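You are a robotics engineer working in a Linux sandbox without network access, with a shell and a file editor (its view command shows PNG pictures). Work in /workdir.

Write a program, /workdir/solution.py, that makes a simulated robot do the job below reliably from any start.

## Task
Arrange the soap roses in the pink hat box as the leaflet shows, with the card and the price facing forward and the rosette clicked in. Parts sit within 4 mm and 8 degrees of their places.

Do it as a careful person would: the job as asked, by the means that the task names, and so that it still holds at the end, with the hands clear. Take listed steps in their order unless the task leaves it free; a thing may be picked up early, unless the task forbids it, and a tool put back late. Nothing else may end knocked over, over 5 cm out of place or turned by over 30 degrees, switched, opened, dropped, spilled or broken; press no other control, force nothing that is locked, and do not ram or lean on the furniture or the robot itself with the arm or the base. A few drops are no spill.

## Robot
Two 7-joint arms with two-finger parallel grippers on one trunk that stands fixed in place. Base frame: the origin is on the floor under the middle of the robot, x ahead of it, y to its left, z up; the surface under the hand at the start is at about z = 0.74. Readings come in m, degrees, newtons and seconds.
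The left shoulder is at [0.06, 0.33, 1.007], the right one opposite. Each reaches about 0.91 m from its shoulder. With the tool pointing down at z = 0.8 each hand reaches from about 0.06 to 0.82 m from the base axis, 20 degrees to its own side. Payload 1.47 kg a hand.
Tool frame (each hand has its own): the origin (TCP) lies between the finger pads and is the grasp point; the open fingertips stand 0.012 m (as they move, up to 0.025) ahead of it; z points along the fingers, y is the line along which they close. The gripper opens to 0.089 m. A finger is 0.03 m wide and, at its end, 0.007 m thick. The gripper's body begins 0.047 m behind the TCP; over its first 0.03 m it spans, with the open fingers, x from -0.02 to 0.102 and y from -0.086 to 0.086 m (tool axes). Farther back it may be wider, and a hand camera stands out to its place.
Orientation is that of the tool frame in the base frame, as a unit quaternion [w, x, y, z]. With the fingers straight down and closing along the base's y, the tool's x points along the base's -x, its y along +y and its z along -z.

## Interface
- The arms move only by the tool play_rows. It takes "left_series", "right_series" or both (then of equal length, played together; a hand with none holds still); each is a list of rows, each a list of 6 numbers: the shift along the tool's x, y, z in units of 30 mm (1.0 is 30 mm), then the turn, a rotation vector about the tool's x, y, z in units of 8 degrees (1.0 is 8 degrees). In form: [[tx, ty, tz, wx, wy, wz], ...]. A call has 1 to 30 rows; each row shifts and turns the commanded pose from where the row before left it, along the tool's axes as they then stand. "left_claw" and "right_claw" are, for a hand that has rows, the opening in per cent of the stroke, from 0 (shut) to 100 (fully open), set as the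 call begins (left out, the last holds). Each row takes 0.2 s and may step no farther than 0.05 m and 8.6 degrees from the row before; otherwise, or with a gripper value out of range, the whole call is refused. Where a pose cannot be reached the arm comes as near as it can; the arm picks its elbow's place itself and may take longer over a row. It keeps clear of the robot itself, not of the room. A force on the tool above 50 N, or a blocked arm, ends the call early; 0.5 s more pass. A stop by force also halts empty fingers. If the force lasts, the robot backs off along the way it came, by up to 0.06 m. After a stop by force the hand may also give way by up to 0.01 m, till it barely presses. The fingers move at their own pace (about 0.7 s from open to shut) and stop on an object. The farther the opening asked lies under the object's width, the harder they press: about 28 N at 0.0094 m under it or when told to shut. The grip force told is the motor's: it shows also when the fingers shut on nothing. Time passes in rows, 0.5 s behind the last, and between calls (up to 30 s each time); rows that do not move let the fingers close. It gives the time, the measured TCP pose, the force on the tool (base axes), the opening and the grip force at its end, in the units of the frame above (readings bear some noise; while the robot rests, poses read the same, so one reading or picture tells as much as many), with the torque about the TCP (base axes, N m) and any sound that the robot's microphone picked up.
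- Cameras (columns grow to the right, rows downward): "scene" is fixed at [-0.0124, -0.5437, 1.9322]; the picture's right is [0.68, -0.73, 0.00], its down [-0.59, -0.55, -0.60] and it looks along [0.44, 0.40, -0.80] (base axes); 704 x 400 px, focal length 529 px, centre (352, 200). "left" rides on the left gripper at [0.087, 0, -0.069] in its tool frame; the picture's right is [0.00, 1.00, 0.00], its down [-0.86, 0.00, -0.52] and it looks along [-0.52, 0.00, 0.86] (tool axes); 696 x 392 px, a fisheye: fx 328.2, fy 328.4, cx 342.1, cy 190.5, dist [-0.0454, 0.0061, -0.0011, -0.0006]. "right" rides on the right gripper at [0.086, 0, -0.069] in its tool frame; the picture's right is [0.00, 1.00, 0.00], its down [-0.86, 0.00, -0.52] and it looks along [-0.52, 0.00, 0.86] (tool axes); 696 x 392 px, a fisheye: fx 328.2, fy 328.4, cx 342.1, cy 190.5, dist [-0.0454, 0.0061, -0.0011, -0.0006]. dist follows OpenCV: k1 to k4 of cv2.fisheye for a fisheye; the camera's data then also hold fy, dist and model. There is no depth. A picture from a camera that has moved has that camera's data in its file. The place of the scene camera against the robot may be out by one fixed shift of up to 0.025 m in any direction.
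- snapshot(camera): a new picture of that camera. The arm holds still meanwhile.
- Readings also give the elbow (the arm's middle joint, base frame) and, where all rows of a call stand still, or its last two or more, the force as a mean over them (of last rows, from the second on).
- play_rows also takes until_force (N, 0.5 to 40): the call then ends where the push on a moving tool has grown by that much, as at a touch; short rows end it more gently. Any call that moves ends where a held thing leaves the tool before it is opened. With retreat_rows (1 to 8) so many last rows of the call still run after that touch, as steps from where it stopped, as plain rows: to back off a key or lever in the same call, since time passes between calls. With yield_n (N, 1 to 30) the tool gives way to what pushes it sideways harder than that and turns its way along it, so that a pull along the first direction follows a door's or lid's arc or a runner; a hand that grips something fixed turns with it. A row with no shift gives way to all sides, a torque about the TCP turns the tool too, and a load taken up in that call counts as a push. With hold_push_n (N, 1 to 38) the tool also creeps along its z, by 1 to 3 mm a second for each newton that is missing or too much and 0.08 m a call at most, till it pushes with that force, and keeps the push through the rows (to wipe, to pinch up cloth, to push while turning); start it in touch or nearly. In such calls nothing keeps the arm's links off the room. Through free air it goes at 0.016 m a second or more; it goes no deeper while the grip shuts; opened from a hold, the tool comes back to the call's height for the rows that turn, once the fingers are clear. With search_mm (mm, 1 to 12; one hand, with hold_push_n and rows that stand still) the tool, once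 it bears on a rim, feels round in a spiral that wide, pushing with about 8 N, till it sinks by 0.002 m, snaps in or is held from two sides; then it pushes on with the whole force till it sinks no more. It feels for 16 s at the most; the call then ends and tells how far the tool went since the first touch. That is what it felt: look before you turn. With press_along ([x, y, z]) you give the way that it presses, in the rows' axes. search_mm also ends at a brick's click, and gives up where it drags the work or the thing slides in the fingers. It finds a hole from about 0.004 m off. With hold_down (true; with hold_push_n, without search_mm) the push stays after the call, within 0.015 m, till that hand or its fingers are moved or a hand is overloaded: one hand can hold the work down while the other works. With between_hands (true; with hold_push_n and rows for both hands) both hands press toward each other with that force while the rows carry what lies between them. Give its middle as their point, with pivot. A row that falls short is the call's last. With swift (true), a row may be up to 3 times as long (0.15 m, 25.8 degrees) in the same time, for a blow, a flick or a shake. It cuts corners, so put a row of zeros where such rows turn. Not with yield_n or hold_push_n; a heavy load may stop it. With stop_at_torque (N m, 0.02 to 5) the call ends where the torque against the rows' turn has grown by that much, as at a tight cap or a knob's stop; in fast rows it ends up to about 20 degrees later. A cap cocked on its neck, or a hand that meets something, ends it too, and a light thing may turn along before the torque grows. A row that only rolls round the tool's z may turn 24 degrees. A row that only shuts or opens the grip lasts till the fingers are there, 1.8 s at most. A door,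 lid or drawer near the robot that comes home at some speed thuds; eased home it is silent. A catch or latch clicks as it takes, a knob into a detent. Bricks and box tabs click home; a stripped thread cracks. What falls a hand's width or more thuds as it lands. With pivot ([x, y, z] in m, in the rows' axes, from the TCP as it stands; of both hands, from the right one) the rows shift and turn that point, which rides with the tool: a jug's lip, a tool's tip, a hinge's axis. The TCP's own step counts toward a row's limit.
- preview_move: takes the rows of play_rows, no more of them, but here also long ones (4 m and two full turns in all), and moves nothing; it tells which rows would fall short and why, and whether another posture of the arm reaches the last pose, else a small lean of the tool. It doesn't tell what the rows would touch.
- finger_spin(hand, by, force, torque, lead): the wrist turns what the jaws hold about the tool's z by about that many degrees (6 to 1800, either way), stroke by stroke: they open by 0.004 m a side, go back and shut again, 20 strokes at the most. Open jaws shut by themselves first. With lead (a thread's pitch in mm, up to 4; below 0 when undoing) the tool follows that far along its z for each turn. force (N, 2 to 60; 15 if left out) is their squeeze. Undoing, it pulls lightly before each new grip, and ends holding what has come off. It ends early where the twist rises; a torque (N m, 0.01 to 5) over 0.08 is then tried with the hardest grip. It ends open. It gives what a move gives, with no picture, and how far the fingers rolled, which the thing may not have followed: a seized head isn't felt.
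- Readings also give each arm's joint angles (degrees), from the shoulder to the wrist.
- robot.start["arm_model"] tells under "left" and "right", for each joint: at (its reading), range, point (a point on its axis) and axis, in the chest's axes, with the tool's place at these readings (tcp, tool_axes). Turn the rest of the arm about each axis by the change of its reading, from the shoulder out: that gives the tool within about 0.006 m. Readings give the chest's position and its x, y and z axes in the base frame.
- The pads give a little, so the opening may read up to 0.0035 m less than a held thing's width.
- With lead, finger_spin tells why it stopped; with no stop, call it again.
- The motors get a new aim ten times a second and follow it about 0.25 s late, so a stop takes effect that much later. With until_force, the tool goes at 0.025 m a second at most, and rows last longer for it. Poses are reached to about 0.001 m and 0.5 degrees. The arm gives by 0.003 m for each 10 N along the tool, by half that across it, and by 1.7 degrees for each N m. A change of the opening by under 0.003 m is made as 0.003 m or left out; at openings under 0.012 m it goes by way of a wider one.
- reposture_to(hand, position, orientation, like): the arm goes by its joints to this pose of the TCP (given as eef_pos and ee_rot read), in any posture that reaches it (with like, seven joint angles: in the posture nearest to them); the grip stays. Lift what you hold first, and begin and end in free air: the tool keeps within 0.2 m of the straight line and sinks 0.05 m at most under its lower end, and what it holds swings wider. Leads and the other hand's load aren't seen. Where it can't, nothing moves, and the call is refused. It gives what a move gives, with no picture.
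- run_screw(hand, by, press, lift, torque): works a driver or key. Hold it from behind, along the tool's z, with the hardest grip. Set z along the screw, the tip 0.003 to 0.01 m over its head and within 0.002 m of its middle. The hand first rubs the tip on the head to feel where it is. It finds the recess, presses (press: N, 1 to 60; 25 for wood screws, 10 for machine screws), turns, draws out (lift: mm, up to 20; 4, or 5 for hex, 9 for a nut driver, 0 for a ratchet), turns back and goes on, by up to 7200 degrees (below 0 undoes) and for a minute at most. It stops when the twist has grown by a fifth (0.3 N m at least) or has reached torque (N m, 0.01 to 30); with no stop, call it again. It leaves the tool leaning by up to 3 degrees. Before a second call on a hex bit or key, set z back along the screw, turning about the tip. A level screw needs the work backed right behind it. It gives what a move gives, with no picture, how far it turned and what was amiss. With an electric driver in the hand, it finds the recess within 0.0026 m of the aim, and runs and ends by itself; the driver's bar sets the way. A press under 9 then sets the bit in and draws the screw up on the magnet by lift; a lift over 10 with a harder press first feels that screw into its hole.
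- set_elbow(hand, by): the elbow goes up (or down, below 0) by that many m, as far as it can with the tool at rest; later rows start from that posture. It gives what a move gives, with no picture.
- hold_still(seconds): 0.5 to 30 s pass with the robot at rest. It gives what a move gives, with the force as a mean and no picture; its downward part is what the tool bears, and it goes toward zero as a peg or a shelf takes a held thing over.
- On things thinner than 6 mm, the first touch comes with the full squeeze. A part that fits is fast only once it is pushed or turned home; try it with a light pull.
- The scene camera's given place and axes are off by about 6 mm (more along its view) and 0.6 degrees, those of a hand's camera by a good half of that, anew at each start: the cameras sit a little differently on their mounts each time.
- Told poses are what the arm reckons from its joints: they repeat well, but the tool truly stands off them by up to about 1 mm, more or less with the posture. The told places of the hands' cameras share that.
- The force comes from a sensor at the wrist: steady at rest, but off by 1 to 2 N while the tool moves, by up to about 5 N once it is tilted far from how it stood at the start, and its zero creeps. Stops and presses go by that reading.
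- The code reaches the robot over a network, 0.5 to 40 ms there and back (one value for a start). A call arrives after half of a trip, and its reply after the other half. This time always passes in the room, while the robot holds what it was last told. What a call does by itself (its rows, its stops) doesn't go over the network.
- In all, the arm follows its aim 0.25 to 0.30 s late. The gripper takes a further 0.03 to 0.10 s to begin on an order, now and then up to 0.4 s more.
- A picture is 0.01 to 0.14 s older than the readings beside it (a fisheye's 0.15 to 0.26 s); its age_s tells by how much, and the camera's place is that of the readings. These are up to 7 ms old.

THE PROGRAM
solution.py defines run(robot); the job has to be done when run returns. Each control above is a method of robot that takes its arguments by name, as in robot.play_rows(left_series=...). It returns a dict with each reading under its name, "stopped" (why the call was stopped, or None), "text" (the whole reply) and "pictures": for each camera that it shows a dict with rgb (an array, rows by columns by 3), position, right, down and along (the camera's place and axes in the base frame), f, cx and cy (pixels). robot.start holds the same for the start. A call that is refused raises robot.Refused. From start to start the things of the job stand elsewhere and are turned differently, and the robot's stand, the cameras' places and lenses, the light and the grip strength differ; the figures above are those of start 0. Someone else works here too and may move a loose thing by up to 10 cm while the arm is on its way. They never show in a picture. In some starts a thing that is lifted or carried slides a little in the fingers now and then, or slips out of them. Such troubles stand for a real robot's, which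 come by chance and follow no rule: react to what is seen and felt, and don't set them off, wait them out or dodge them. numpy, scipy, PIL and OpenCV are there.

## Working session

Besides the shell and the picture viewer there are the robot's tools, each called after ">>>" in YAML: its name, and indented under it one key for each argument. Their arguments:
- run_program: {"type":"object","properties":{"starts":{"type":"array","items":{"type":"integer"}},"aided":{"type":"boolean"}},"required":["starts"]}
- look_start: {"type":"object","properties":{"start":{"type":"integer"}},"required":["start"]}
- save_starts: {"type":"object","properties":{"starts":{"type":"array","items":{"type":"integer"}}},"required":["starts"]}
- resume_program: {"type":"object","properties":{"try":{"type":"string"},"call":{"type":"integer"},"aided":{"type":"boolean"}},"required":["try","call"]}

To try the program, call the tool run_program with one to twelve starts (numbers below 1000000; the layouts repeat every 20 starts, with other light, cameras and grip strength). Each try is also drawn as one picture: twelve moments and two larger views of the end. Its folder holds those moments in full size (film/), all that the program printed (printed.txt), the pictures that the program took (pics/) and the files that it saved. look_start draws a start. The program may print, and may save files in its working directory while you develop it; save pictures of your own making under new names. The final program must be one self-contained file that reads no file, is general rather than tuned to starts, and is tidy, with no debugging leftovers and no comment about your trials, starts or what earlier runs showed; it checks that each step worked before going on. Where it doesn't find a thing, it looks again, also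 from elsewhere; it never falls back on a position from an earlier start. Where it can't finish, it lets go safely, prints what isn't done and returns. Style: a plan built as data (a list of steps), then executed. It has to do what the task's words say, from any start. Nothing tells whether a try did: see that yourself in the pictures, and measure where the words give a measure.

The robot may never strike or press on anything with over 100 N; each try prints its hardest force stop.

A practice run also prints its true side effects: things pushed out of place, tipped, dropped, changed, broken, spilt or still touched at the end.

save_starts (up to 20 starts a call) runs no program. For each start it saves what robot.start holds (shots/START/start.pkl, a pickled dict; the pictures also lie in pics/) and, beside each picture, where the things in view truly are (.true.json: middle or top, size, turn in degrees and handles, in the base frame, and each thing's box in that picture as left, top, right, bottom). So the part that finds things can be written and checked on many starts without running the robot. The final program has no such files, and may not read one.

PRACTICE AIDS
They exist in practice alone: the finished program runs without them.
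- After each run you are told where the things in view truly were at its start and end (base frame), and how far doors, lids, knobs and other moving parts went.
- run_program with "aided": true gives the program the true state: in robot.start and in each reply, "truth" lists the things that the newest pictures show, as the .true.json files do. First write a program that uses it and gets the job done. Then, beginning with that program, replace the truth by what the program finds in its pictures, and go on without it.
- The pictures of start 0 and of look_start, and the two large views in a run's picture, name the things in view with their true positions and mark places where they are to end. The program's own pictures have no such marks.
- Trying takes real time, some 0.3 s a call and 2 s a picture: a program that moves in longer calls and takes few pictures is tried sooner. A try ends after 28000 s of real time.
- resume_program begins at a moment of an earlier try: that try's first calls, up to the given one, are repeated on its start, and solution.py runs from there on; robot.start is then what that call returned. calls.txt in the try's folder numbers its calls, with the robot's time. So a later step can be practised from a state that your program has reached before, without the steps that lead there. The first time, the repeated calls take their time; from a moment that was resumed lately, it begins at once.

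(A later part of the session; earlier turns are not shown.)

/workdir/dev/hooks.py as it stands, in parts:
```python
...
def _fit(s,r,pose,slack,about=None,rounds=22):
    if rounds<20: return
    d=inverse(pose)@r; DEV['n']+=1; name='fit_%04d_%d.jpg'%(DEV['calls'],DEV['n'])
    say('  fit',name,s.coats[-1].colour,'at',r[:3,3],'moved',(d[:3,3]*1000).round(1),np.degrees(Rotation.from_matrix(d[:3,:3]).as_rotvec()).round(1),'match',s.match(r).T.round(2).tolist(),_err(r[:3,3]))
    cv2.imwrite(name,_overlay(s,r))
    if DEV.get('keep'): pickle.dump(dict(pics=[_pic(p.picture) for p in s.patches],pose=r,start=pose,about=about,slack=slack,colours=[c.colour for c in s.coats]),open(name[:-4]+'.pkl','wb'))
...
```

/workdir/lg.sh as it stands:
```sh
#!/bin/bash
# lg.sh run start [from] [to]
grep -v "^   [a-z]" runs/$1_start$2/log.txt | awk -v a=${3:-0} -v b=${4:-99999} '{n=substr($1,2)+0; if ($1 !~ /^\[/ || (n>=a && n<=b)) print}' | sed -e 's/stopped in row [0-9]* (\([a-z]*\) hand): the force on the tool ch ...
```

```bash
cd /workdir; ./lg.sh 036 103 130 700 | grep -v -E "box \(|wall|edge 0|swing off" | cut -c1-220 | head -110
```

```text
[137 171s 175r] fit fit_0137_1.jpg white at [ 0.5602 -0.2796 0.8045] moved [-0.2 2.9 0.5] [ 0.2 -2.5 0.1] match [[0.96, 0.81, 0.86]] true-est greeting card pick [66.8 -2.4 0.5]
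[140 176s 179r] claw right 0.0 0.0016
[141 177s 181r] DROP price [ 0.56 -0.2797 0.8543]
[143 179s 182r] !! price in its pocket: the price slipped out of the fingers
[182 218s 223r] TRACK True [0.6371 0.0406 0.8093] -168.8
[182 218s 226r] STOCK 
[182 218s 227r] PLAN price [0.1 0.0467] (([ 0.56 , -0.2825, 0.805 ]), 'up', 'right', 'plate', 0.016, (4.8))
[194 234s 242r] fit fit_0194_2.jpg white at [ 0.5595 -0.2791 0.805 ] moved [0.5 3.4 0. ] [-0.3 -3.7 0.3] match [[0.84, 0.94, 0.91]] true-est pink soap rose [ -6.5 -90.9 -46. ]
[197 239s 247r] claw right 0.0 0.0016
[215 263s 281r] fit fit_0215_3.jpg white at [ 0.5483 -0.0242 0.922 ] moved [-0.2 0.7 -1.7] [0.2 0.1 0. ] match [[0.9, 0.91], [0.8, 0.74], [0.89, 0.95]] true-est green foam riser [ 88.7 65.2 -83. ]
[217 270s 290r] slide right 4.0 to [ 0.5464 -0.024 0.8827] short 1.1 ang 0.1
[218 272s 295r] stop: play_rows the force on the tool changed by as much None [0.0, 0.3, 0.2] [0.2, 0.0, 1.5]
[218 272s 295r] slide right 5.0 to [ 0.5464 -0.024 0.8707] short 9.1 ang 0.1
[219 274s 299r] stop: play_rows the force on the tool changed by as much None [0.1, 0.4, 0.2] [0.6, -0.1, 1.5]
[219 274s 299r] slide right 7 to [ 0.5475 -0.0246 0.8706] short 8.8 ang 0.1
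[219 274s 299r] feel True f [ 0.6 -0.1 1.5] h 6.7
[227 282s 308r] fit fit_0227_4.jpg white at [ 0.5469 -0.0252 0.8515] moved [ 0.3 -0.4 -0.4] [-0.5 1.1 -0.5] match [[0.96, 0.95]] true-est green foam riser [ 90.1 66.2 -12.5]
[227 282s 308r] shows price 2 True [ 0.5471 -0.0248 0.8512]
[227 282s 309r] PLAN card [0. 0.] (([ 0.625 , -0.2825, 0.845 ]), 'up', 'right', 'faces', 0.016, (3.6))
[239 296s 321r] fit fit_0239_5.jpg white at [ 0.6254 -0.2825 0.8448] moved [-0.4 -0. 0.2] [-2.3 -0.7 0.1] match [[0.75, 0.81, 0.86]] true-est pink soap rose [-72.4 -87.5 -85.8]
[242 300s 324r] claw right 0.0 0.002
[243 302s 325r] stop: play_rows the held thing left the tool; the comman None [0.1, 0.4, 0.2] [1.0, 0.1, -0.3]
[243 302s 325r] !! card in the tube: the card slipped out of the fingers
[282 339s 367r] TRACK True [0.6369 0.0405 0.8093] -168.7
[282 339s 369r] STOCK 
[282 339s 370r] PLAN card [0. 0.] (([ 0.625, -0.285, 0.845]), 'up', 'right', 'faces', 0.016, (7.4))
[293 354s 383r] fit fit_0293_6.jpg white at [ 0.625 -0.2843 0.8444] moved [-0. 0.7 0.6] [-3.4 0.5 -0.3] match [[0.74, 0.81, 0.84]] true-est pink soap rose [-72. -85.7 -85.4]
[296 359s 387r] claw right 0.0 0.002
[298 362s 391r] stop: reposture_to the held thing left the tool; the comman thud [1.4, -1.5, 0.4] [4.9, -0.6, 2.3]
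[298 362s 391r] !! card in the tube: the card slipped out of the fingers
[337 402s 430r] TRACK True [0.6367 0.0405 0.8093] -168.7
[337 402s 432r] STOCK 
[371 449s 479r] fit fit_0371_7.jpg line at [0.3938 0.3932 0.7542] moved [-0.2 0.2 1.3] [-4.9 0.7 0.8] match [[0.48, 0.27, 0.6], [0.22, 0.05, 0.02]] true-est cream soap rose [-19.8 -17.2 4.8]
[371 449s 479r] fit fit_0371_8.jpg line at [0.3946 0.3913 0.7565] moved [0.1 2.4 0.3] [-3.8 20.9 18.1] match [[0.49, 0.24, 0.54], [0.27, 0.24, 0.11]] true-est cream soap rose [-20.6 -15.3 2.5]
[371 449s 480r] fit fit_0371_9.jpg line at [0.1599 0.4633 0.752 ] moved [ 1.8 -1.4 -0.7] [-10. -14.9 -4.1] match [[0.68, 0.82], [0.86, 0.91]] true-est cream soap rose [214.1 -87.3 7. ]
[371 449s 481r] fit fit_0371_10.jpg line at [0.1591 0.4638 0.7512] moved [0.6 0.9 0.9] [-7.9 13.5 3.3] match [[0.68, 0.82], [0.01, 0.5]] true-est cream soap rose [214.9 -87.8 7.8]
[371 449s 483r] fit fit_0371_11.jpg line at [ 0.1451 -0.372 0.7519] moved [ 9.2 5.4 -4.5] [-2.7 14.1 4.6] match [[0.98, 1.0, 0.92], [0.5, 0.01, 0.06]] true-est pink soap rose [297.9 -17. 7.1]
[371 449s 483r] fit fit_0371_12.jpg line at [ 0.1448 -0.3722 0.7522] moved [ 9.3 -5.3 4. ] [ 1.2 -13.7 -3.2] match [[0.98, 1.0, 0.93], [0.07, 0.01, 0.01]] true-est pink soap rose [298.2 -16.8 6.8]
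[371 449s 484r] fit fit_0371_13.jpg line at [0.1569 0.013 0.7838] moved [0.6 1.7 2.1] [-5.8 6. 5.4] match [[1.0, 0.92], [0.02, 0.12]] true-est red soap rose [258.1 2. -24.8]
[371 449s 484r] fit fit_0371_14.jpg line at [0.1617 0.0143 0.7892] moved [ 7.8 -3.1 -2. ] [-6.5 -3.2 -8.8] match [[1.0, 0.92], [0.01, 0.12]] true-est red soap rose [253.3 0.7 -30.2]
[371 449s 486r] fit fit_0371_15.jpg line at [ 0.1641 -0.1906 0.7755] moved [ 4.7 4.1 -0.5] [ 2.4 5.2 -4.3] match [[0.98, 0.99], [0.21, 0.5]] true-est red soap rose [250.9 205.6 -16.5]
[371 449s 486r] fit fit_0371_16.jpg line at [ 0.1636 -0.1901 0.775 ] moved [ 4.1 -4.6 0.3] [ 2.8 -9. 2.4] match [[0.98, 0.99], [0.07, 0.02]] true-est red soap rose [251.4 205.1 -16. ]
[371 449s 488r] fit fit_0371_17.jpg line at [ 0.1501 -0.3571 0.7576] moved [-2.8 0.5 0.6] [4.6 5.5 3.6] match [[0.96, 0.99, 0.91], [0.5, 0.01, 0.09]] true-est pink soap rose [292.9 -31.9 1.4]
[371 449s 488r] fit fit_0371_18.jpg line at [ 0.1494 -0.3586 0.7571] moved [-4.4 0.2 -0.9] [ 8.3 -9.8 -3.3] match [[0.96, 0.99, 0.91], [0.06, 0.01, 0.01]] true-est pink soap rose [293.6 -30.4 1.9]
[371 449s 490r] fit fit_0371_19.jpg line at [ 0.1885 -0.0766 0.8051] moved [ 23.4 -10. -0.9] [ 5.4 7.3 -2.5] match [[0.99, 0.93, 1.0], [0.5, 0.08, 0.08]] true-est red soap rose [226.5 91.6 -46.1]
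[371 449s 490r] fit fit_0371_20.jpg line at [ 0.1824 -0.0637 0.7982] moved [18.8 -5.1 0.4] [ -1.8 -10.7 3.8] match [[0.99, 0.93, 1.0], [0.02, 0.05, 0.02]] true-est red soap rose [232.6 78.7 -39.2]
[371 449s 492r] fit fit_0371_21.jpg line at [ 0.7226 -0.0964 0.747 ] moved [-0. 0.2 -0.1] [ 0.4 -0.5 6. ] match [[0.99, 0.97, 0.99], [0.85, 0.9, 0.98]] true-est pink hat box [-92.6 135.4 34. ]
[371 449s 492r] fit fit_0371_22.jpg line at [ 0.7227 -0.0966 0.7472] moved [0.2 0. 0.1] [ 0.2 -1.3 -5.9] match [[0.99, 0.98, 0.99], [0.08, 0.04, 0.01]] true-est pink hat box [-92.7 135.6 33.8]
[371 449s 494r] fit fit_0371_23.jpg line at [ 0.2369 -0.446 0.7845] moved [-7.1 -7. 4.1] [ -4.7 -11.8 -18.7] match [[0.5, 0.04, 0.8], [0.5, 0.14, 0.01]] true-est pink soap rose [206.1 57. -25.5]
[371 449s 494r] fit fit_0371_24.jpg line at [ 0.2353 -0.4425 0.7842] moved [-9.9 7.7 -6.6] [-24.7 7.7 19.5] match [[0.5, 0.02, 0.78], [0.04, 0.04, 0.07]] true-est pink soap rose [207.7 53.5 -25.2]
[371 449s 496r] fit fit_0371_25.jpg line at [ 0.6296 -0.4613 0.7747] moved [12.2 -6.1 2.4] [ -2.8 -12.1 -10.7] match [[1.0, 1.0, 0.99], [0.02, 0.02, 0.02]] true-est pink soap rose [-76.6 91.3 -15.7]
[371 449s 496r] fit fit_0371_26.jpg line at [ 0.6298 -0.4595 0.7746] moved [12.5 7.9 -2.8] [-6.4 5.6 12.3] match [[1.0, 0.99, 0.99], [0.05, 0.12, 0.12]] true-est pink soap rose [-76.8 89.5 -15.6]
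[371 449s 498r] fit fit_0371_27.jpg line at [0.1602 0.0544 0.7701] moved [ 5.1 -9.3 -0.3] [-1.7 2.5 -1.1] match [[0.8, 1.0, 0.92], [0.5, 0.03, 0.07]] true-est pink soap rose [218.8 95.6 -11.1]
[371 449s 498r] fit fit_0371_28.jpg line at [0.158 0.0543 0.7682] moved [ 2.2 9.5 -0.4] [ -2.6 -12.2 1.1] match [[0.8, 1.0, 0.92], [0.11, 0.01, 0.03]] true-est pink soap rose [221. 95.7 -9.2]
[371 449s 500r] fit fit_0371_29.jpg line at [ 0.222 -0.4548 0.7802] moved [-4.2 -0.2 -8.5] [10.5 -0.1 -3.4] match [[0.41, 0.07, 0.8], [0.26, 0.17, 0.02]] true-est pink soap rose [221. 65.8 -21.2]
[371 449s 500r] fit fit_0371_30.jpg line at [ 0.2183 -0.4582 0.78 ] moved [-1.5 -0.5 4.3] [10.7 -0.1 2.1] match [[0.42, 0.07, 0.8], [0.5, 0.14, 0.02]] true-est pink soap rose [224.7 69.2 -21. ]
[371 449s 501r] fit fit_0371_31.jpg line at [0.1621 0.2492 0.8097] moved [ 3.2 -0.9 -1.2] [-9.9 5.8 3.8] match [[0.98, 0.99], [0.5, 0.04]] true-est pink soap rose [216.9 -99.2 -50.7]
[371 449s 501r] fit fit_0371_32.jpg line at [0.1624 0.249 0.8096] moved [3.4 0.9 1.6] [-15.1 -7.2 -5.4] match [[0.99, 0.99], [0.03, 0.2]] true-est pink soap rose [216.6 -99. -50.6]
[371 449s 503r] fit fit_0371_33.jpg line at [0.5871 0.2157 0.7075] moved [ -4.5 -13.1 7.5] [ 1.7 -0.3 -5.3] match [[0.9, 0.04, 0.21], [0.04, 0.12, 0.04]] true-est cream soap rose [44.9 -8.7 81.5]
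[371 449s 504r] fit fit_0371_34.jpg line at [0.5913 0.2105 0.7091] moved [-8.4 17.9 -4.6] [-8.3 0.7 -0.4] match [[0.84, 0.08, 0.24], [0.36, 0.49, 0.07]] true-est cream soap rose [40.7 -3.5 79.9]
[371 449s 505r] fit fit_0371_35.jpg line at [0.5913 0.2251 0.743 ] moved [-5.5 -1.4 -6.7] [-3.7 0.8 5.2] match [[0.84, 0.02, 0.02], [0.43, 0.32, 0.68]] true-est cream soap rose [ 40.7 -18.1 46. ]
[371 449s 506r] fit fit_0371_36.jpg line at [0.5914 0.2277 0.7465] moved [-3.3 4.5 4.5] [-3.2 -1.1 -6.6] match [[0.83, 0.01, 0.01], [0.15, 0.06, 0.62]] true-est cream soap rose [ 40.6 -20.7 42.5]
[371 449s 507r] fit fit_0371_37.jpg line at [0.597 0.2278 0.7384] moved [-3.6 7.3 4.3] [ 6.3 -19.8 -15.4] match [[0.72, 0.01, 0.42], [0.01, 0.18, 0.5]] true-est cream soap rose [ 35. -20.8 50.6]
[371 449s 508r] fit fit_0371_38.jpg line at [0.5961 0.2259 0.7341] moved [-7.3 -6.6 -1.3] [-1.4 21.1 16.1] match [[0.72, 0.01, 0.5], [0.01, 0.07, 0.12]] true-est cream soap rose [ 35.9 -18.9 54.9]
[371 449s 509r] fit fit_0371_39.jpg line at [ 0.5454 -0.5656 0.7934] moved [-0.8 1.1 0.1] [ 14.1 -20.8 -6.8] match [[0.99, 0.99, 1.0], [0.29, 0.5, 0.12]] true-est pink soap rose [ 7.6 195.6 -34.4]
[371 449s 510r] fit fit_0371_40.jpg line at [ 0.5455 -0.566 0.794 ] moved [-0.5 -1.6 -0.4] [14.6 16.3 6.1] match [[1.0, 0.99, 1.0], [0.03, 0.03, 0.01]] true-est pink soap rose [ 7.5 196. -35. ]
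[371 449s 511r] fit fit_0371_41.jpg line at [0.5418 0.4251 0.7593] moved [ 9. -9.7 -9.5] [ 11.5 -35.9 -29.2] match [[0.08, 0.18, 0.04], [0.02, 0.5, 0.42]] true-est red soap rose [-33.8 -3.1 -0.3]
[371 449s 512r] fit fit_0371_42.jpg line at [0.5449 0.4304 0.7601] moved [8.6 4.6 6. ] [16.6 35.8 34.6] match [[0.06, 0.18, 0.09], [0.5, 0.06, 0.59]] true-est red soap rose [-36.9 -8.4 -1.1]
[371 449s 513r] fit fit_0371_43.jpg line at [0.4306 0.017 0.7141] moved [ -1.6 -14.6 3.9] [ 0.1 -24.4 -13.3] match [[0.12, 0.02, 0.07], [0.5, 0.06, 0.28]] true-est red soap rose [-15.6 -2. 44.9]
[371 449s 514r] fit fit_0371_44.jpg line at [0.4347 0.0272 0.723 ] moved [-1.1 1. 0. ] [21.5 36.5 33.8] match [[0.07, 0.03, 0.14], [0.23, 0.57, 0.11]] true-est red soap rose [-19.7 -12.2 36. ]
[371 449s 515r] fit fit_0371_45.jpg line at [ 0.4208 -0.4045 0.7608] moved [ 0.9 2.7 -0.6] [-2.3 -9.8 9.2] match [[0.65, 0.78, 0.82], [0.02, 0.03, 0.02]] true-est pink soap rose [22.2 15.5 -1.8]
[371 449s 516r] fit fit_0371_46.jpg line at [ 0.421 -0.4054 0.76 ] moved [ 0.2 -1.7 0.4] [-5.3 11.4 -9.7] match [[0.65, 0.79, 0.82], [0.01, 0.01, 0.1]] true-est pink soap rose [22. 16.4 -1. ]
[371 449s 516r] STOCK 
[379 487s 545r] fit fit_0379_47.jpg line at [ 0.506 -0.294 0.7592] moved [0.3 0.4 0.5] [-1.6 -0.2 2.3] match [[0.61], [0.5]] true-est pink soap rose [ 47. -76. -0.2]
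[379 487s 545r] fit fit_0379_48.jpg line at [ 0.5064 -0.2958 0.7605] moved [1.5 1. 0.7] [-5.3 6.8 -7.3] match [[0.61], [0.26]] true-est pink soap rose [ 46.6 -74.2 -1.5]
[379 487s 546r] fit fit_0379_49.jpg line at [0.5479 0.4225 0.7396] moved [ 5.9 -2.4 3.1] [ 1.9 -1.5 -12.7] match [[0.72], [0.69]] true-est red soap rose [-39.9 -0.5 19.4]
[379 487s 546r] fit fit_0379_50.jpg line at [0.5445 0.4195 0.7319] moved [-2.2 -0.3 -0.5] [ 2.9 -3.7 -4.6] match [[0.83], [0.47]] true-est red soap rose [-36.5 2.5 27.1]
[379 487s 547r] fit fit_0379_51.jpg line at [ 0.5486 -0.2458 0.7763] moved [ 1.9 1.5 -0. ] [-3. -2.2 -1.8] match [[0.66], [0.71]] true-est pink soap rose [ 4.4 -124.2 -17.3]
[379 487s 547r] fit fit_0379_52.jpg line at [ 0.549 -0.2462 0.7761] moved [ 1.6 -1.9 -0.2] [-0.4 0.3 1.4] match [[0.67], [0.5]] true-est pink soap rose [ 4. -123.8 -17.1]
[379 487s 548r] fit fit_0379_53.jpg line at [ 0.7224 -0.0972 0.7477] moved [ 0.4 0.2 -0.3] [-0.5 1.2 -1.2] match [[0.99, 0.95], [0.27, 0.06]] true-est pink hat box [-92.4 136.2 33.3]
[379 487s 548r] fit fit_0379_54.jpg line at [ 0.7225 -0.0971 0.7477] moved [ 0.4 -0.2 0.2] [ 0.3 -0.4 1.3] match [[0.99, 0.95], [0.7, 0.85]] true-est pink hat box [-92.5 136.1 33.3]
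[379 487s 549r] fit fit_0379_55.jpg line at [0.5305 0.4658 0.8076] moved [ 5.6 -0. 0.4] [ 1.7 9.6 -7.1] match [[0.73], [0.02]] true-est red soap rose [-22.5 -43.8 -48.6]
[379 487s 549r] fit fit_0379_56.jpg line at [0.5316 0.4662 0.8053] moved [ 4.4 -0.7 1.9] [ -4.8 -14.2 4. ] match [[0.73], [0.04]] true-est red soap rose [-23.6 -44.2 -46.3]
[379 487s 550r] fit fit_0379_57.jpg line at [0.3657 0.4744 0.753 ] moved [ 6.7 -3.1 -1.6] [ 5. 4.7 -12.8] match [[0.96], [0.03]] true-est cream soap rose [ 8.3 -98.4 6. ]
[379 487s 550r] fit fit_0379_58.jpg line at [0.3648 0.4748 0.7514] moved [5. 4. 2.] [ 1.8 -5.1 14.1] match [[0.95], [0.02]] true-est cream soap rose [ 9.2 -98.8 7.6]
[379 487s 550r] fit fit_0379_59.jpg line at [0.5496 0.5294 0.8088] moved [ 2.8 -6.1 -0.6] [-7.9 11.5 0.2] match [[0.7], [0.03]] true-est pink soap rose [ 89.4 -63.4 -49.8]
[379 487s 550r] fit fit_0379_60.jpg line at [0.5567 0.5318 0.8082] moved [ 3.9 -1.3 0.4] [ 3.7 -14.3 4.8] match [[0.69], [0.21]] true-est pink soap rose [ 82.3 -65.8 -49.2]
[379 487s 552r] fit fit_0379_61.jpg line at [ 0.5665 -0.1767 0.7041] moved [2.2 1.1 4.1] [ 4.9 -1.6 -1.8] match [[0.49, 0.01], [0.5, 0.21]] true-est pink soap rose [ -13.5 -193.3 54.9]
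[379 487s 552r] fit fit_0379_62.jpg line at [ 0.5584 -0.1811 0.7023] moved [ 2.7 6. -10.4] [ 4.1 1.8 -3. ] match [[0.5, 0.02], [0.02, 0.09]] true-est pink soap rose [ -5.4 -188.9 56.7]
[379 487s 553r] fit fit_0379_63.jpg line at [0.3589 0.4852 0.7501] moved [ 6.8 -3.5 0.7] [ 13.1 2. -25.6] match [[0.96], [0.03]] true-est cream soap rose [ 15.1 -109.2 8.9]
[379 487s 553r] fit fit_0379_64.jpg line at [0.3583 0.4857 0.7491] moved [ 5.5 3.4 -0.3] [ 9.7 -4.4 24.1] match [[0.96], [0.02]] true-est cream soap rose [ 15.7 -109.7 9.9]
[379 487s 553r] fit fit_0379_65.jpg line at [0.676 0.4135 0.7938] moved [ 3.2 0.8 -1.2] [-0.2 8.2 5.5] match [[0.91], [0.04]] true-est pink soap rose [-37. 52.5 -34.8]
[379 487s 553r] fit fit_0379_66.jpg line at [0.6755 0.4147 0.7946] moved [ 3. -0.1 -0.2] [ 7.4 -14.7 -8.1] match [[0.89], [0.26]] true-est pink soap rose [-36.5 51.3 -35.6]
[379 487s 554r] fit fit_0379_67.jpg line at [0.665 0.4858 0.7778] moved [ 5.6 -0.2 -2.9] [-4.3 9.4 -0.7] match [[0.94], [0.04]] true-est pink soap rose [-26. -19.8 -18.8]
[379 487s 554r] fit fit_0379_68.jpg line at [0.6649 0.4869 0.7778] moved [4.7 0.2 2.1] [ 2. -12.9 -0.1] match [[0.93], [0.26]] true-est pink soap rose [-25.9 -20.9 -18.8]
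[379 487s 554r] DRAG card [ 0.7224 -0.0972 0.7477] az 24 tilt 9 level 0.740 swing -14 via [[0.73, -0.09], [0.66, -0.09], [0.58, -0.09], [0.5, -0.07], [0.43, -0.09], [0.39, -0.16], [0.35, -0.24], [0.31, -0.32], [0.27, -0.
[386 510s 573r] stop: play_rows the force on the tool changed by as much None [-0.1, 0.4, 0.1] [0.5, 0.0, 1.2]
[386 510s 573r] slide right 3 to [ 0.7324 -0.0927 0.759 ] short 15.3 ang 0.2
[388 518s 581r] slide right None to [ 0.6116 -0.0897 0.8154] short 3.2 ang 0.3
[388 518s 581r] dragged to [ 0.5993 -0.0919 0.7477] az 10 f [ 0.8 -0.1 0.1]
[395 524s 589r] fit fit_0395_69.jpg line at [0.3727 0.4252 0.7557] moved [-0.2 -2.3 0.2] [-2. 5.4 1.2] match [[0.6], [0.14]] true-est cream soap rose [ 1.3 -49.2 3.3]
[395 524s 589r] fit fit_0395_70.jpg line at [0.3735 0.4253 0.7512] moved [-4.7 1.7 0.1] [-4.5 9.2 0.3] match [[0.57], [0.39]] true-est cream soap rose [ 0.5 -49.3 7.8]
[395 524s 589r] fit fit_0395_71.jpg line at [0.4532 0.364 0.7321] moved [-0.4 -0.7 0.3] [-0.4 4. -2. ] match [[0.94], [0.06]] true-est red soap rose [54.8 58. 26.9]
[395 524s 590r] fit fit_0395_72.jpg line at [0.4537 0.3636 0.7323] moved [0. 0.4 0. ] [-0.4 -3.5 0.7] match [[0.93], [0.5]] true-est red soap rose [54.3 58.4 26.7]
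[395 524s 590r] fit fit_0395_73.jpg line at [0.415 0.3656 0.7805] moved [ 2.9 -0.8 0.3] [ 2.7 9. -2.6] match [[0.62], [0.5]] true-est cream soap rose [-41. 10.4 -21.5]
[395 524s 590r] fit fit_0395_74.jpg line at [0.4142 0.3665 0.7764] moved [-1. 2.1 1.1] [-4.3 -1.3 -1.5] match [[0.55], [0.23]] true-est cream soap rose [-40.2 9.5 -17.4]
[395 524s 591r] fit fit_0395_75.jpg line at [0.3236 0.4965 0.7316] moved [-0.2 -1.2 -1. ] [-0.3 7. 0.2] match [[0.65], [0.07]] true-est cream soap rose [ 50.4 -120.5 27.4]
[395 524s 591r] fit fit_0395_76.jpg line at [0.3236 0.497 0.7292] moved [-2.7 1.3 1.1] [-6.4 4.2 -1.1] match [[0.64], [0.32]] true-est cream soap rose [ 50.4 -121. 29.8]
[395 524s 592r] fit fit_0395_77.jpg line at [ 0.7158 -0.0956 0.7492] moved [-1.2 -0.5 1.1] [-4.4 3. -2.2] match [[0.89], [0.03]] true-est pink hat box [-85.8 134.6 31.8]
[395 524s 592r] fit fit_0395_78.jpg line at [ 0.716 -0.0954 0.7489] moved [-1.4 0.6 -1.4] [-4.8 -3.3 2. ] match [[0.88], [0.89]] true-est pink hat box [-86. 134.4 32.1]
```

View /workdir/runs/036_start108/film.png

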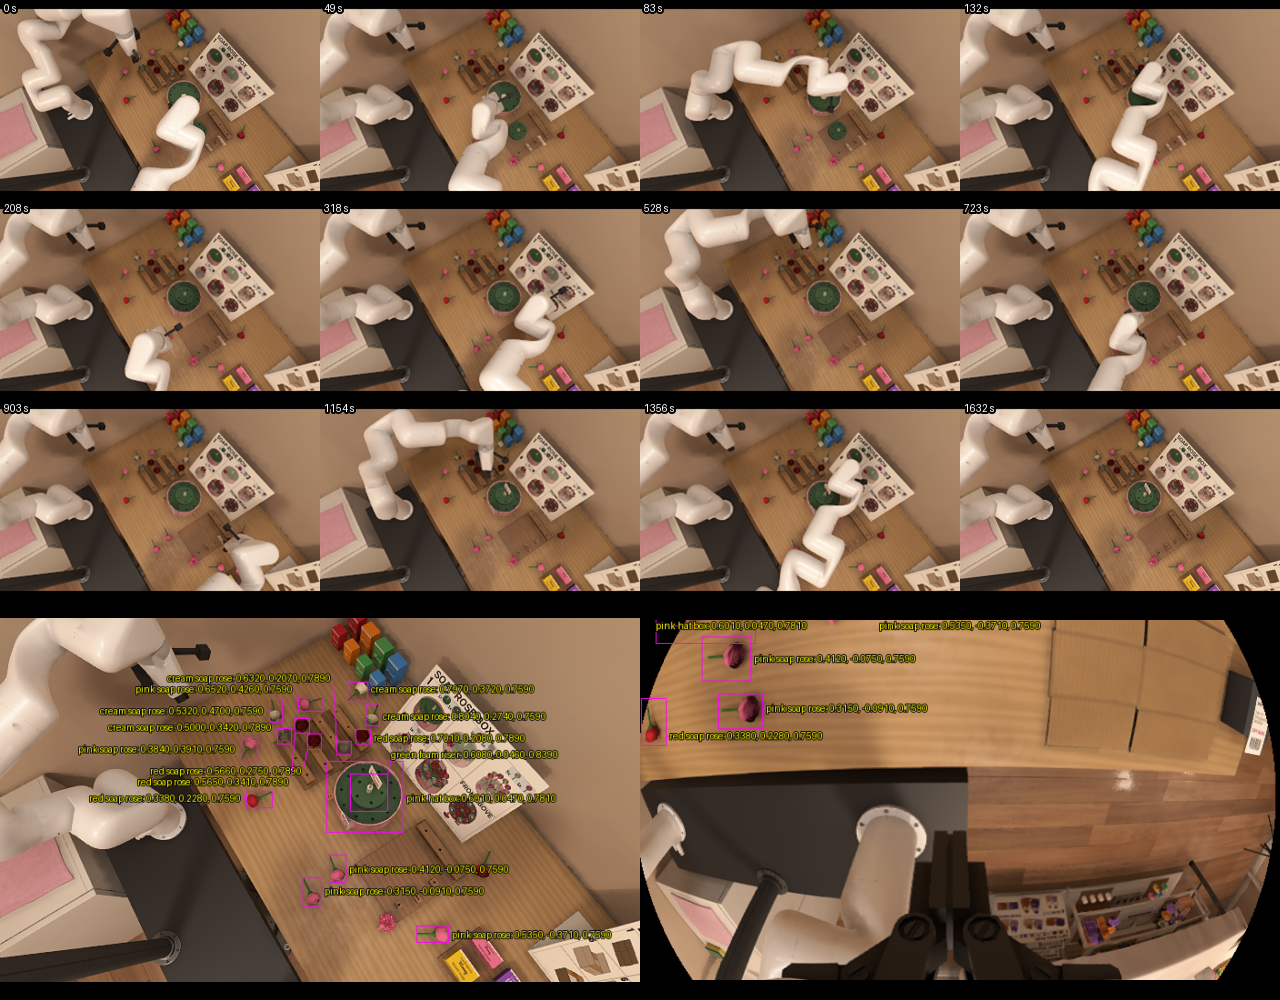

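```bash
cd /workdir && sed -i 's/if rounds<20: return/if rounds<21: return/' dev/hooks.py; ./lg.sh 036 103 379 1320 | grep -E "DRAG|dragged|!!|slide right 3" | sed 's/via.*//' | cut -c1-150 | head -48; ./lg.sh 036 108 130 700 | grep -E "DROP|DRAG|thud" | cut -c1-200; sed -n '386,389p' runs/036_start103/calls.txt | cut -c1-600
```

```text
[379 487s 554r] DRAG card [ 0.7224 -0.0972 0.7477] az 24 tilt 9 level 0.740 swing -14 
[386 510s 573r] slide right 3 to [ 0.7324 -0.0927 0.759 ] short 15.3 ang 0.2
[388 518s 581r] dragged to [ 0.5993 -0.0919 0.7477] az 10 f [ 0.8 -0.1 0.1]
[395 524s 610r] DRAG card [ 0.7158 -0.0956 0.7492] az 27 tilt 11 level 0.740 swing -17 
[399 554s 630r] slide right 3 to [ 0.7256 -0.0906 0.759 ] short 15.2 ang 0.4
[401 562s 641r] dragged to [ 0.5904 -0.0919 0.7492] az 10 f [ 0.4 -0.1 0. ]
[407 567s 663r] DRAG card [ 0.6574 -0.0896 0.7437] az 27 tilt 6 level 0.740 swing -17 
[407 567s 664r] !! card in the tube: the right hand has no room to slide the card
[492 716s 823r] DRAG card [ 0.6567 -0.091 0.7466] az 27 tilt 6 level 0.740 swing -17 
[497 740s 836r] slide right 3 to [ 0.6664 -0.0859 0.759 ] short 14.3 ang 0.2
[499 748s 844r] dragged to [ 0.5915 -0.0935 0.7466] az 19 f [0.8 0.2 0.3]
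[506 754s 865r] DRAG card [ 0.6206 -0.0955 0.7467] az -154 tilt 10 level 0.740 swing 60 
[510 779s 878r] slide right 3 to [ 0.6111 -0.1 0.7631] short 15.8 ang 0.1
[512 786s 882r] dragged to [ 0.4887 -0.0591 0.7467] az -94 f [ 1. -0.5 0.4]
[519 794s 901r] DRAG card [ 0.6184 -0.0956 0.7487] az 26 tilt 8 level 0.740 swing -16 
[524 817s 912r] slide right 3 to [ 0.6283 -0.0978 0.7623] short 12.8 ang 0.4
[526 825s 918r] dragged to [ 0.4908 -0.0777 0.7487] az 10 f [ 0.5 -0.5 0.9]
[532 832s 934r] DRAG card [ 0.5941 -0.0958 0.747 ] az 25 tilt 17 level 0.740 swing -15 
[536 855s 945r] slide right 3 to [ 0.604 -0.0982 0.7623] short 12.4 ang 0.1
[538 863s 951r] dragged to [ 0.4679 -0.0719 0.747 ] az 10 f [0.6 0.1 0. ]
[544 868s 969r] DRAG card [ 0.5828 -0.0959 0.7483] az -152 tilt 8 level 0.740 swing 60 
[548 891s 980r] slide right 3 to [ 0.5731 -0.1005 0.7631] short 14.2 ang 0.3
[550 899s 986r] dragged to [ 0.4531 -0.0627 0.7483] az -92 f [ 1.2 0.1 -0.1]
[556 904s 993r] DRAG card [ 0.5774 -0.0909 0.7474] az 28 tilt 7 level 0.740 swing -18 
[559 914s 998r] slide right 3 to [ 0.5906 -0.0919 0.7623] short 12.8 ang 0.6
[561 922s 1004r] dragged to [ 0.4523 -0.0753 0.7474] az 10 f [ 1.1 -0.2 0.2]
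[567 928s 1016r] DRAG card [ 0.5697 -0.0892 0.7467] az 28 tilt 6 level 0.740 swing -18 
[570 943s 1024r] slide right 3 to [ 0.5792 -0.0837 0.7631] short 12.6 ang 0.4
[572 951s 1029r] dragged to [ 0.4422 -0.0754 0.7467] az 10 f [1. 0.1 0.2]
[578 956s 1043r] DRAG card [ 0.5655 -0.089 0.7465] az 28 tilt 7 level 0.740 swing -18 
[581 974s 1052r] slide right 3 to [ 0.5754 -0.0834 0.7631] short 11.9 ang 0.6
[583 982s 1059r] dragged to [ 0.4384 -0.0773 0.7465] az 10 f [0.5 0.4 0.3]
[590 990s 1079r] DRAG card [ 0.4688 -0.0864 0.743 ] az -166 tilt 1 level 0.740 swing 60 
[593 1013s 1090r] slide right 3 to [ 0.4511 -0.085 0.762 ] short 9.2 ang 0.1
[595 1020s 1096r] dragged to [ 0.384 -0.1576 0.743 ] az -106 f [0.4 0.1 0.1]
[602 1028s 1110r] DRAG card [ 0.3865 -0.1495 0.7416] az -111 tilt 2 level 0.740 swing 60 
[606 1045s 1119r] slide right 3 to [ 0.3887 -0.1562 0.7623] short 9.1 ang 0.2
[608 1052s 1125r] dragged to [ 0.3156 -0.2664 0.7416] az -51 f [0.3 0.2 0.2]
[614 1058s 1136r] DRAG card [ 0.3156 -0.2648 0.7422] az -49 tilt 1 level 0.740 swing 59 
[617 1072s 1144r] slide right 3 to [ 0.329 -0.2696 0.7623] short 9.1 ang 0.4
[619 1080s 1149r] dragged to [ 0.2801 -0.3255 0.7422] az -19 f [ 0.5 -0.2 0.3]
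[625 1085s 1160r] DRAG card [ 0.2812 -0.3173 0.7425] az 160 tilt 1 level 0.740 swing -60 
[631 1105s 1170r] slide right 3 to [ 0.2779 -0.3135 0.7623] short 8.4 ang 0.3
[633 1113s 1177r] dragged to [ 0.2519 -0.4487 0.7425] az 100 f [1.3 0.1 0.7]
[639 1118s 1188r] DRAG card [ 0.2598 -0.4431 0.743 ] az 103 tilt 1 level 0.740 swing -60 
[642 1134s 1197r] slide right 3 to [ 0.2635 -0.4359 0.7623] short 8.4 ang 0.4
[644 1141s 1203r] dragged to [ 0.2405 -0.4749 0.743 ] az 43 f [ 0.9 -0.1 0.4]
[650 1147s 1214r] DRAG card [ 0.2469 -0.4701 0.7434] az 78 tilt 1 level 0.740 swing -60 
[137 165s 167r] DROP price [0.503 0.0093 0.9205]
[602 910s 1055r] DROP card [0.6066 0.0456 1.0333]
386 510.1 s play_rows
387 516.6 s play_rows
388 517.8 s play_rows
389 519.0 s reposture_to
```

```bash
cd /workdir; wc -l src/*; cat mk.py
```

```text
   169 src/10_geo.py
    34 src/15_const.py
   135 src/17_things.py
   143 src/20_pic.py
   104 src/25_fit.py
   175 src/30_find.py
   145 src/32_loose.py
    77 src/40_scene.py
   340 src/50_arm.py
   127 src/60_grips.py
   679 src/70_job.py
    64 src/90_plan.py
  2192 total
import sys
from dv import src
s=src().rstrip()+'\n'
if 'final' not in sys.argv:
    s+=open('dev/hooks.py').read()
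    for f in sys.argv[1:]: s+='\n'+(open(f).read() if f.endswith('.py') else f)+'\n'
open('solution.py','w').write(s); compile(s,'solution.py','exec'); print(len(s.splitlines()),'lines')
```

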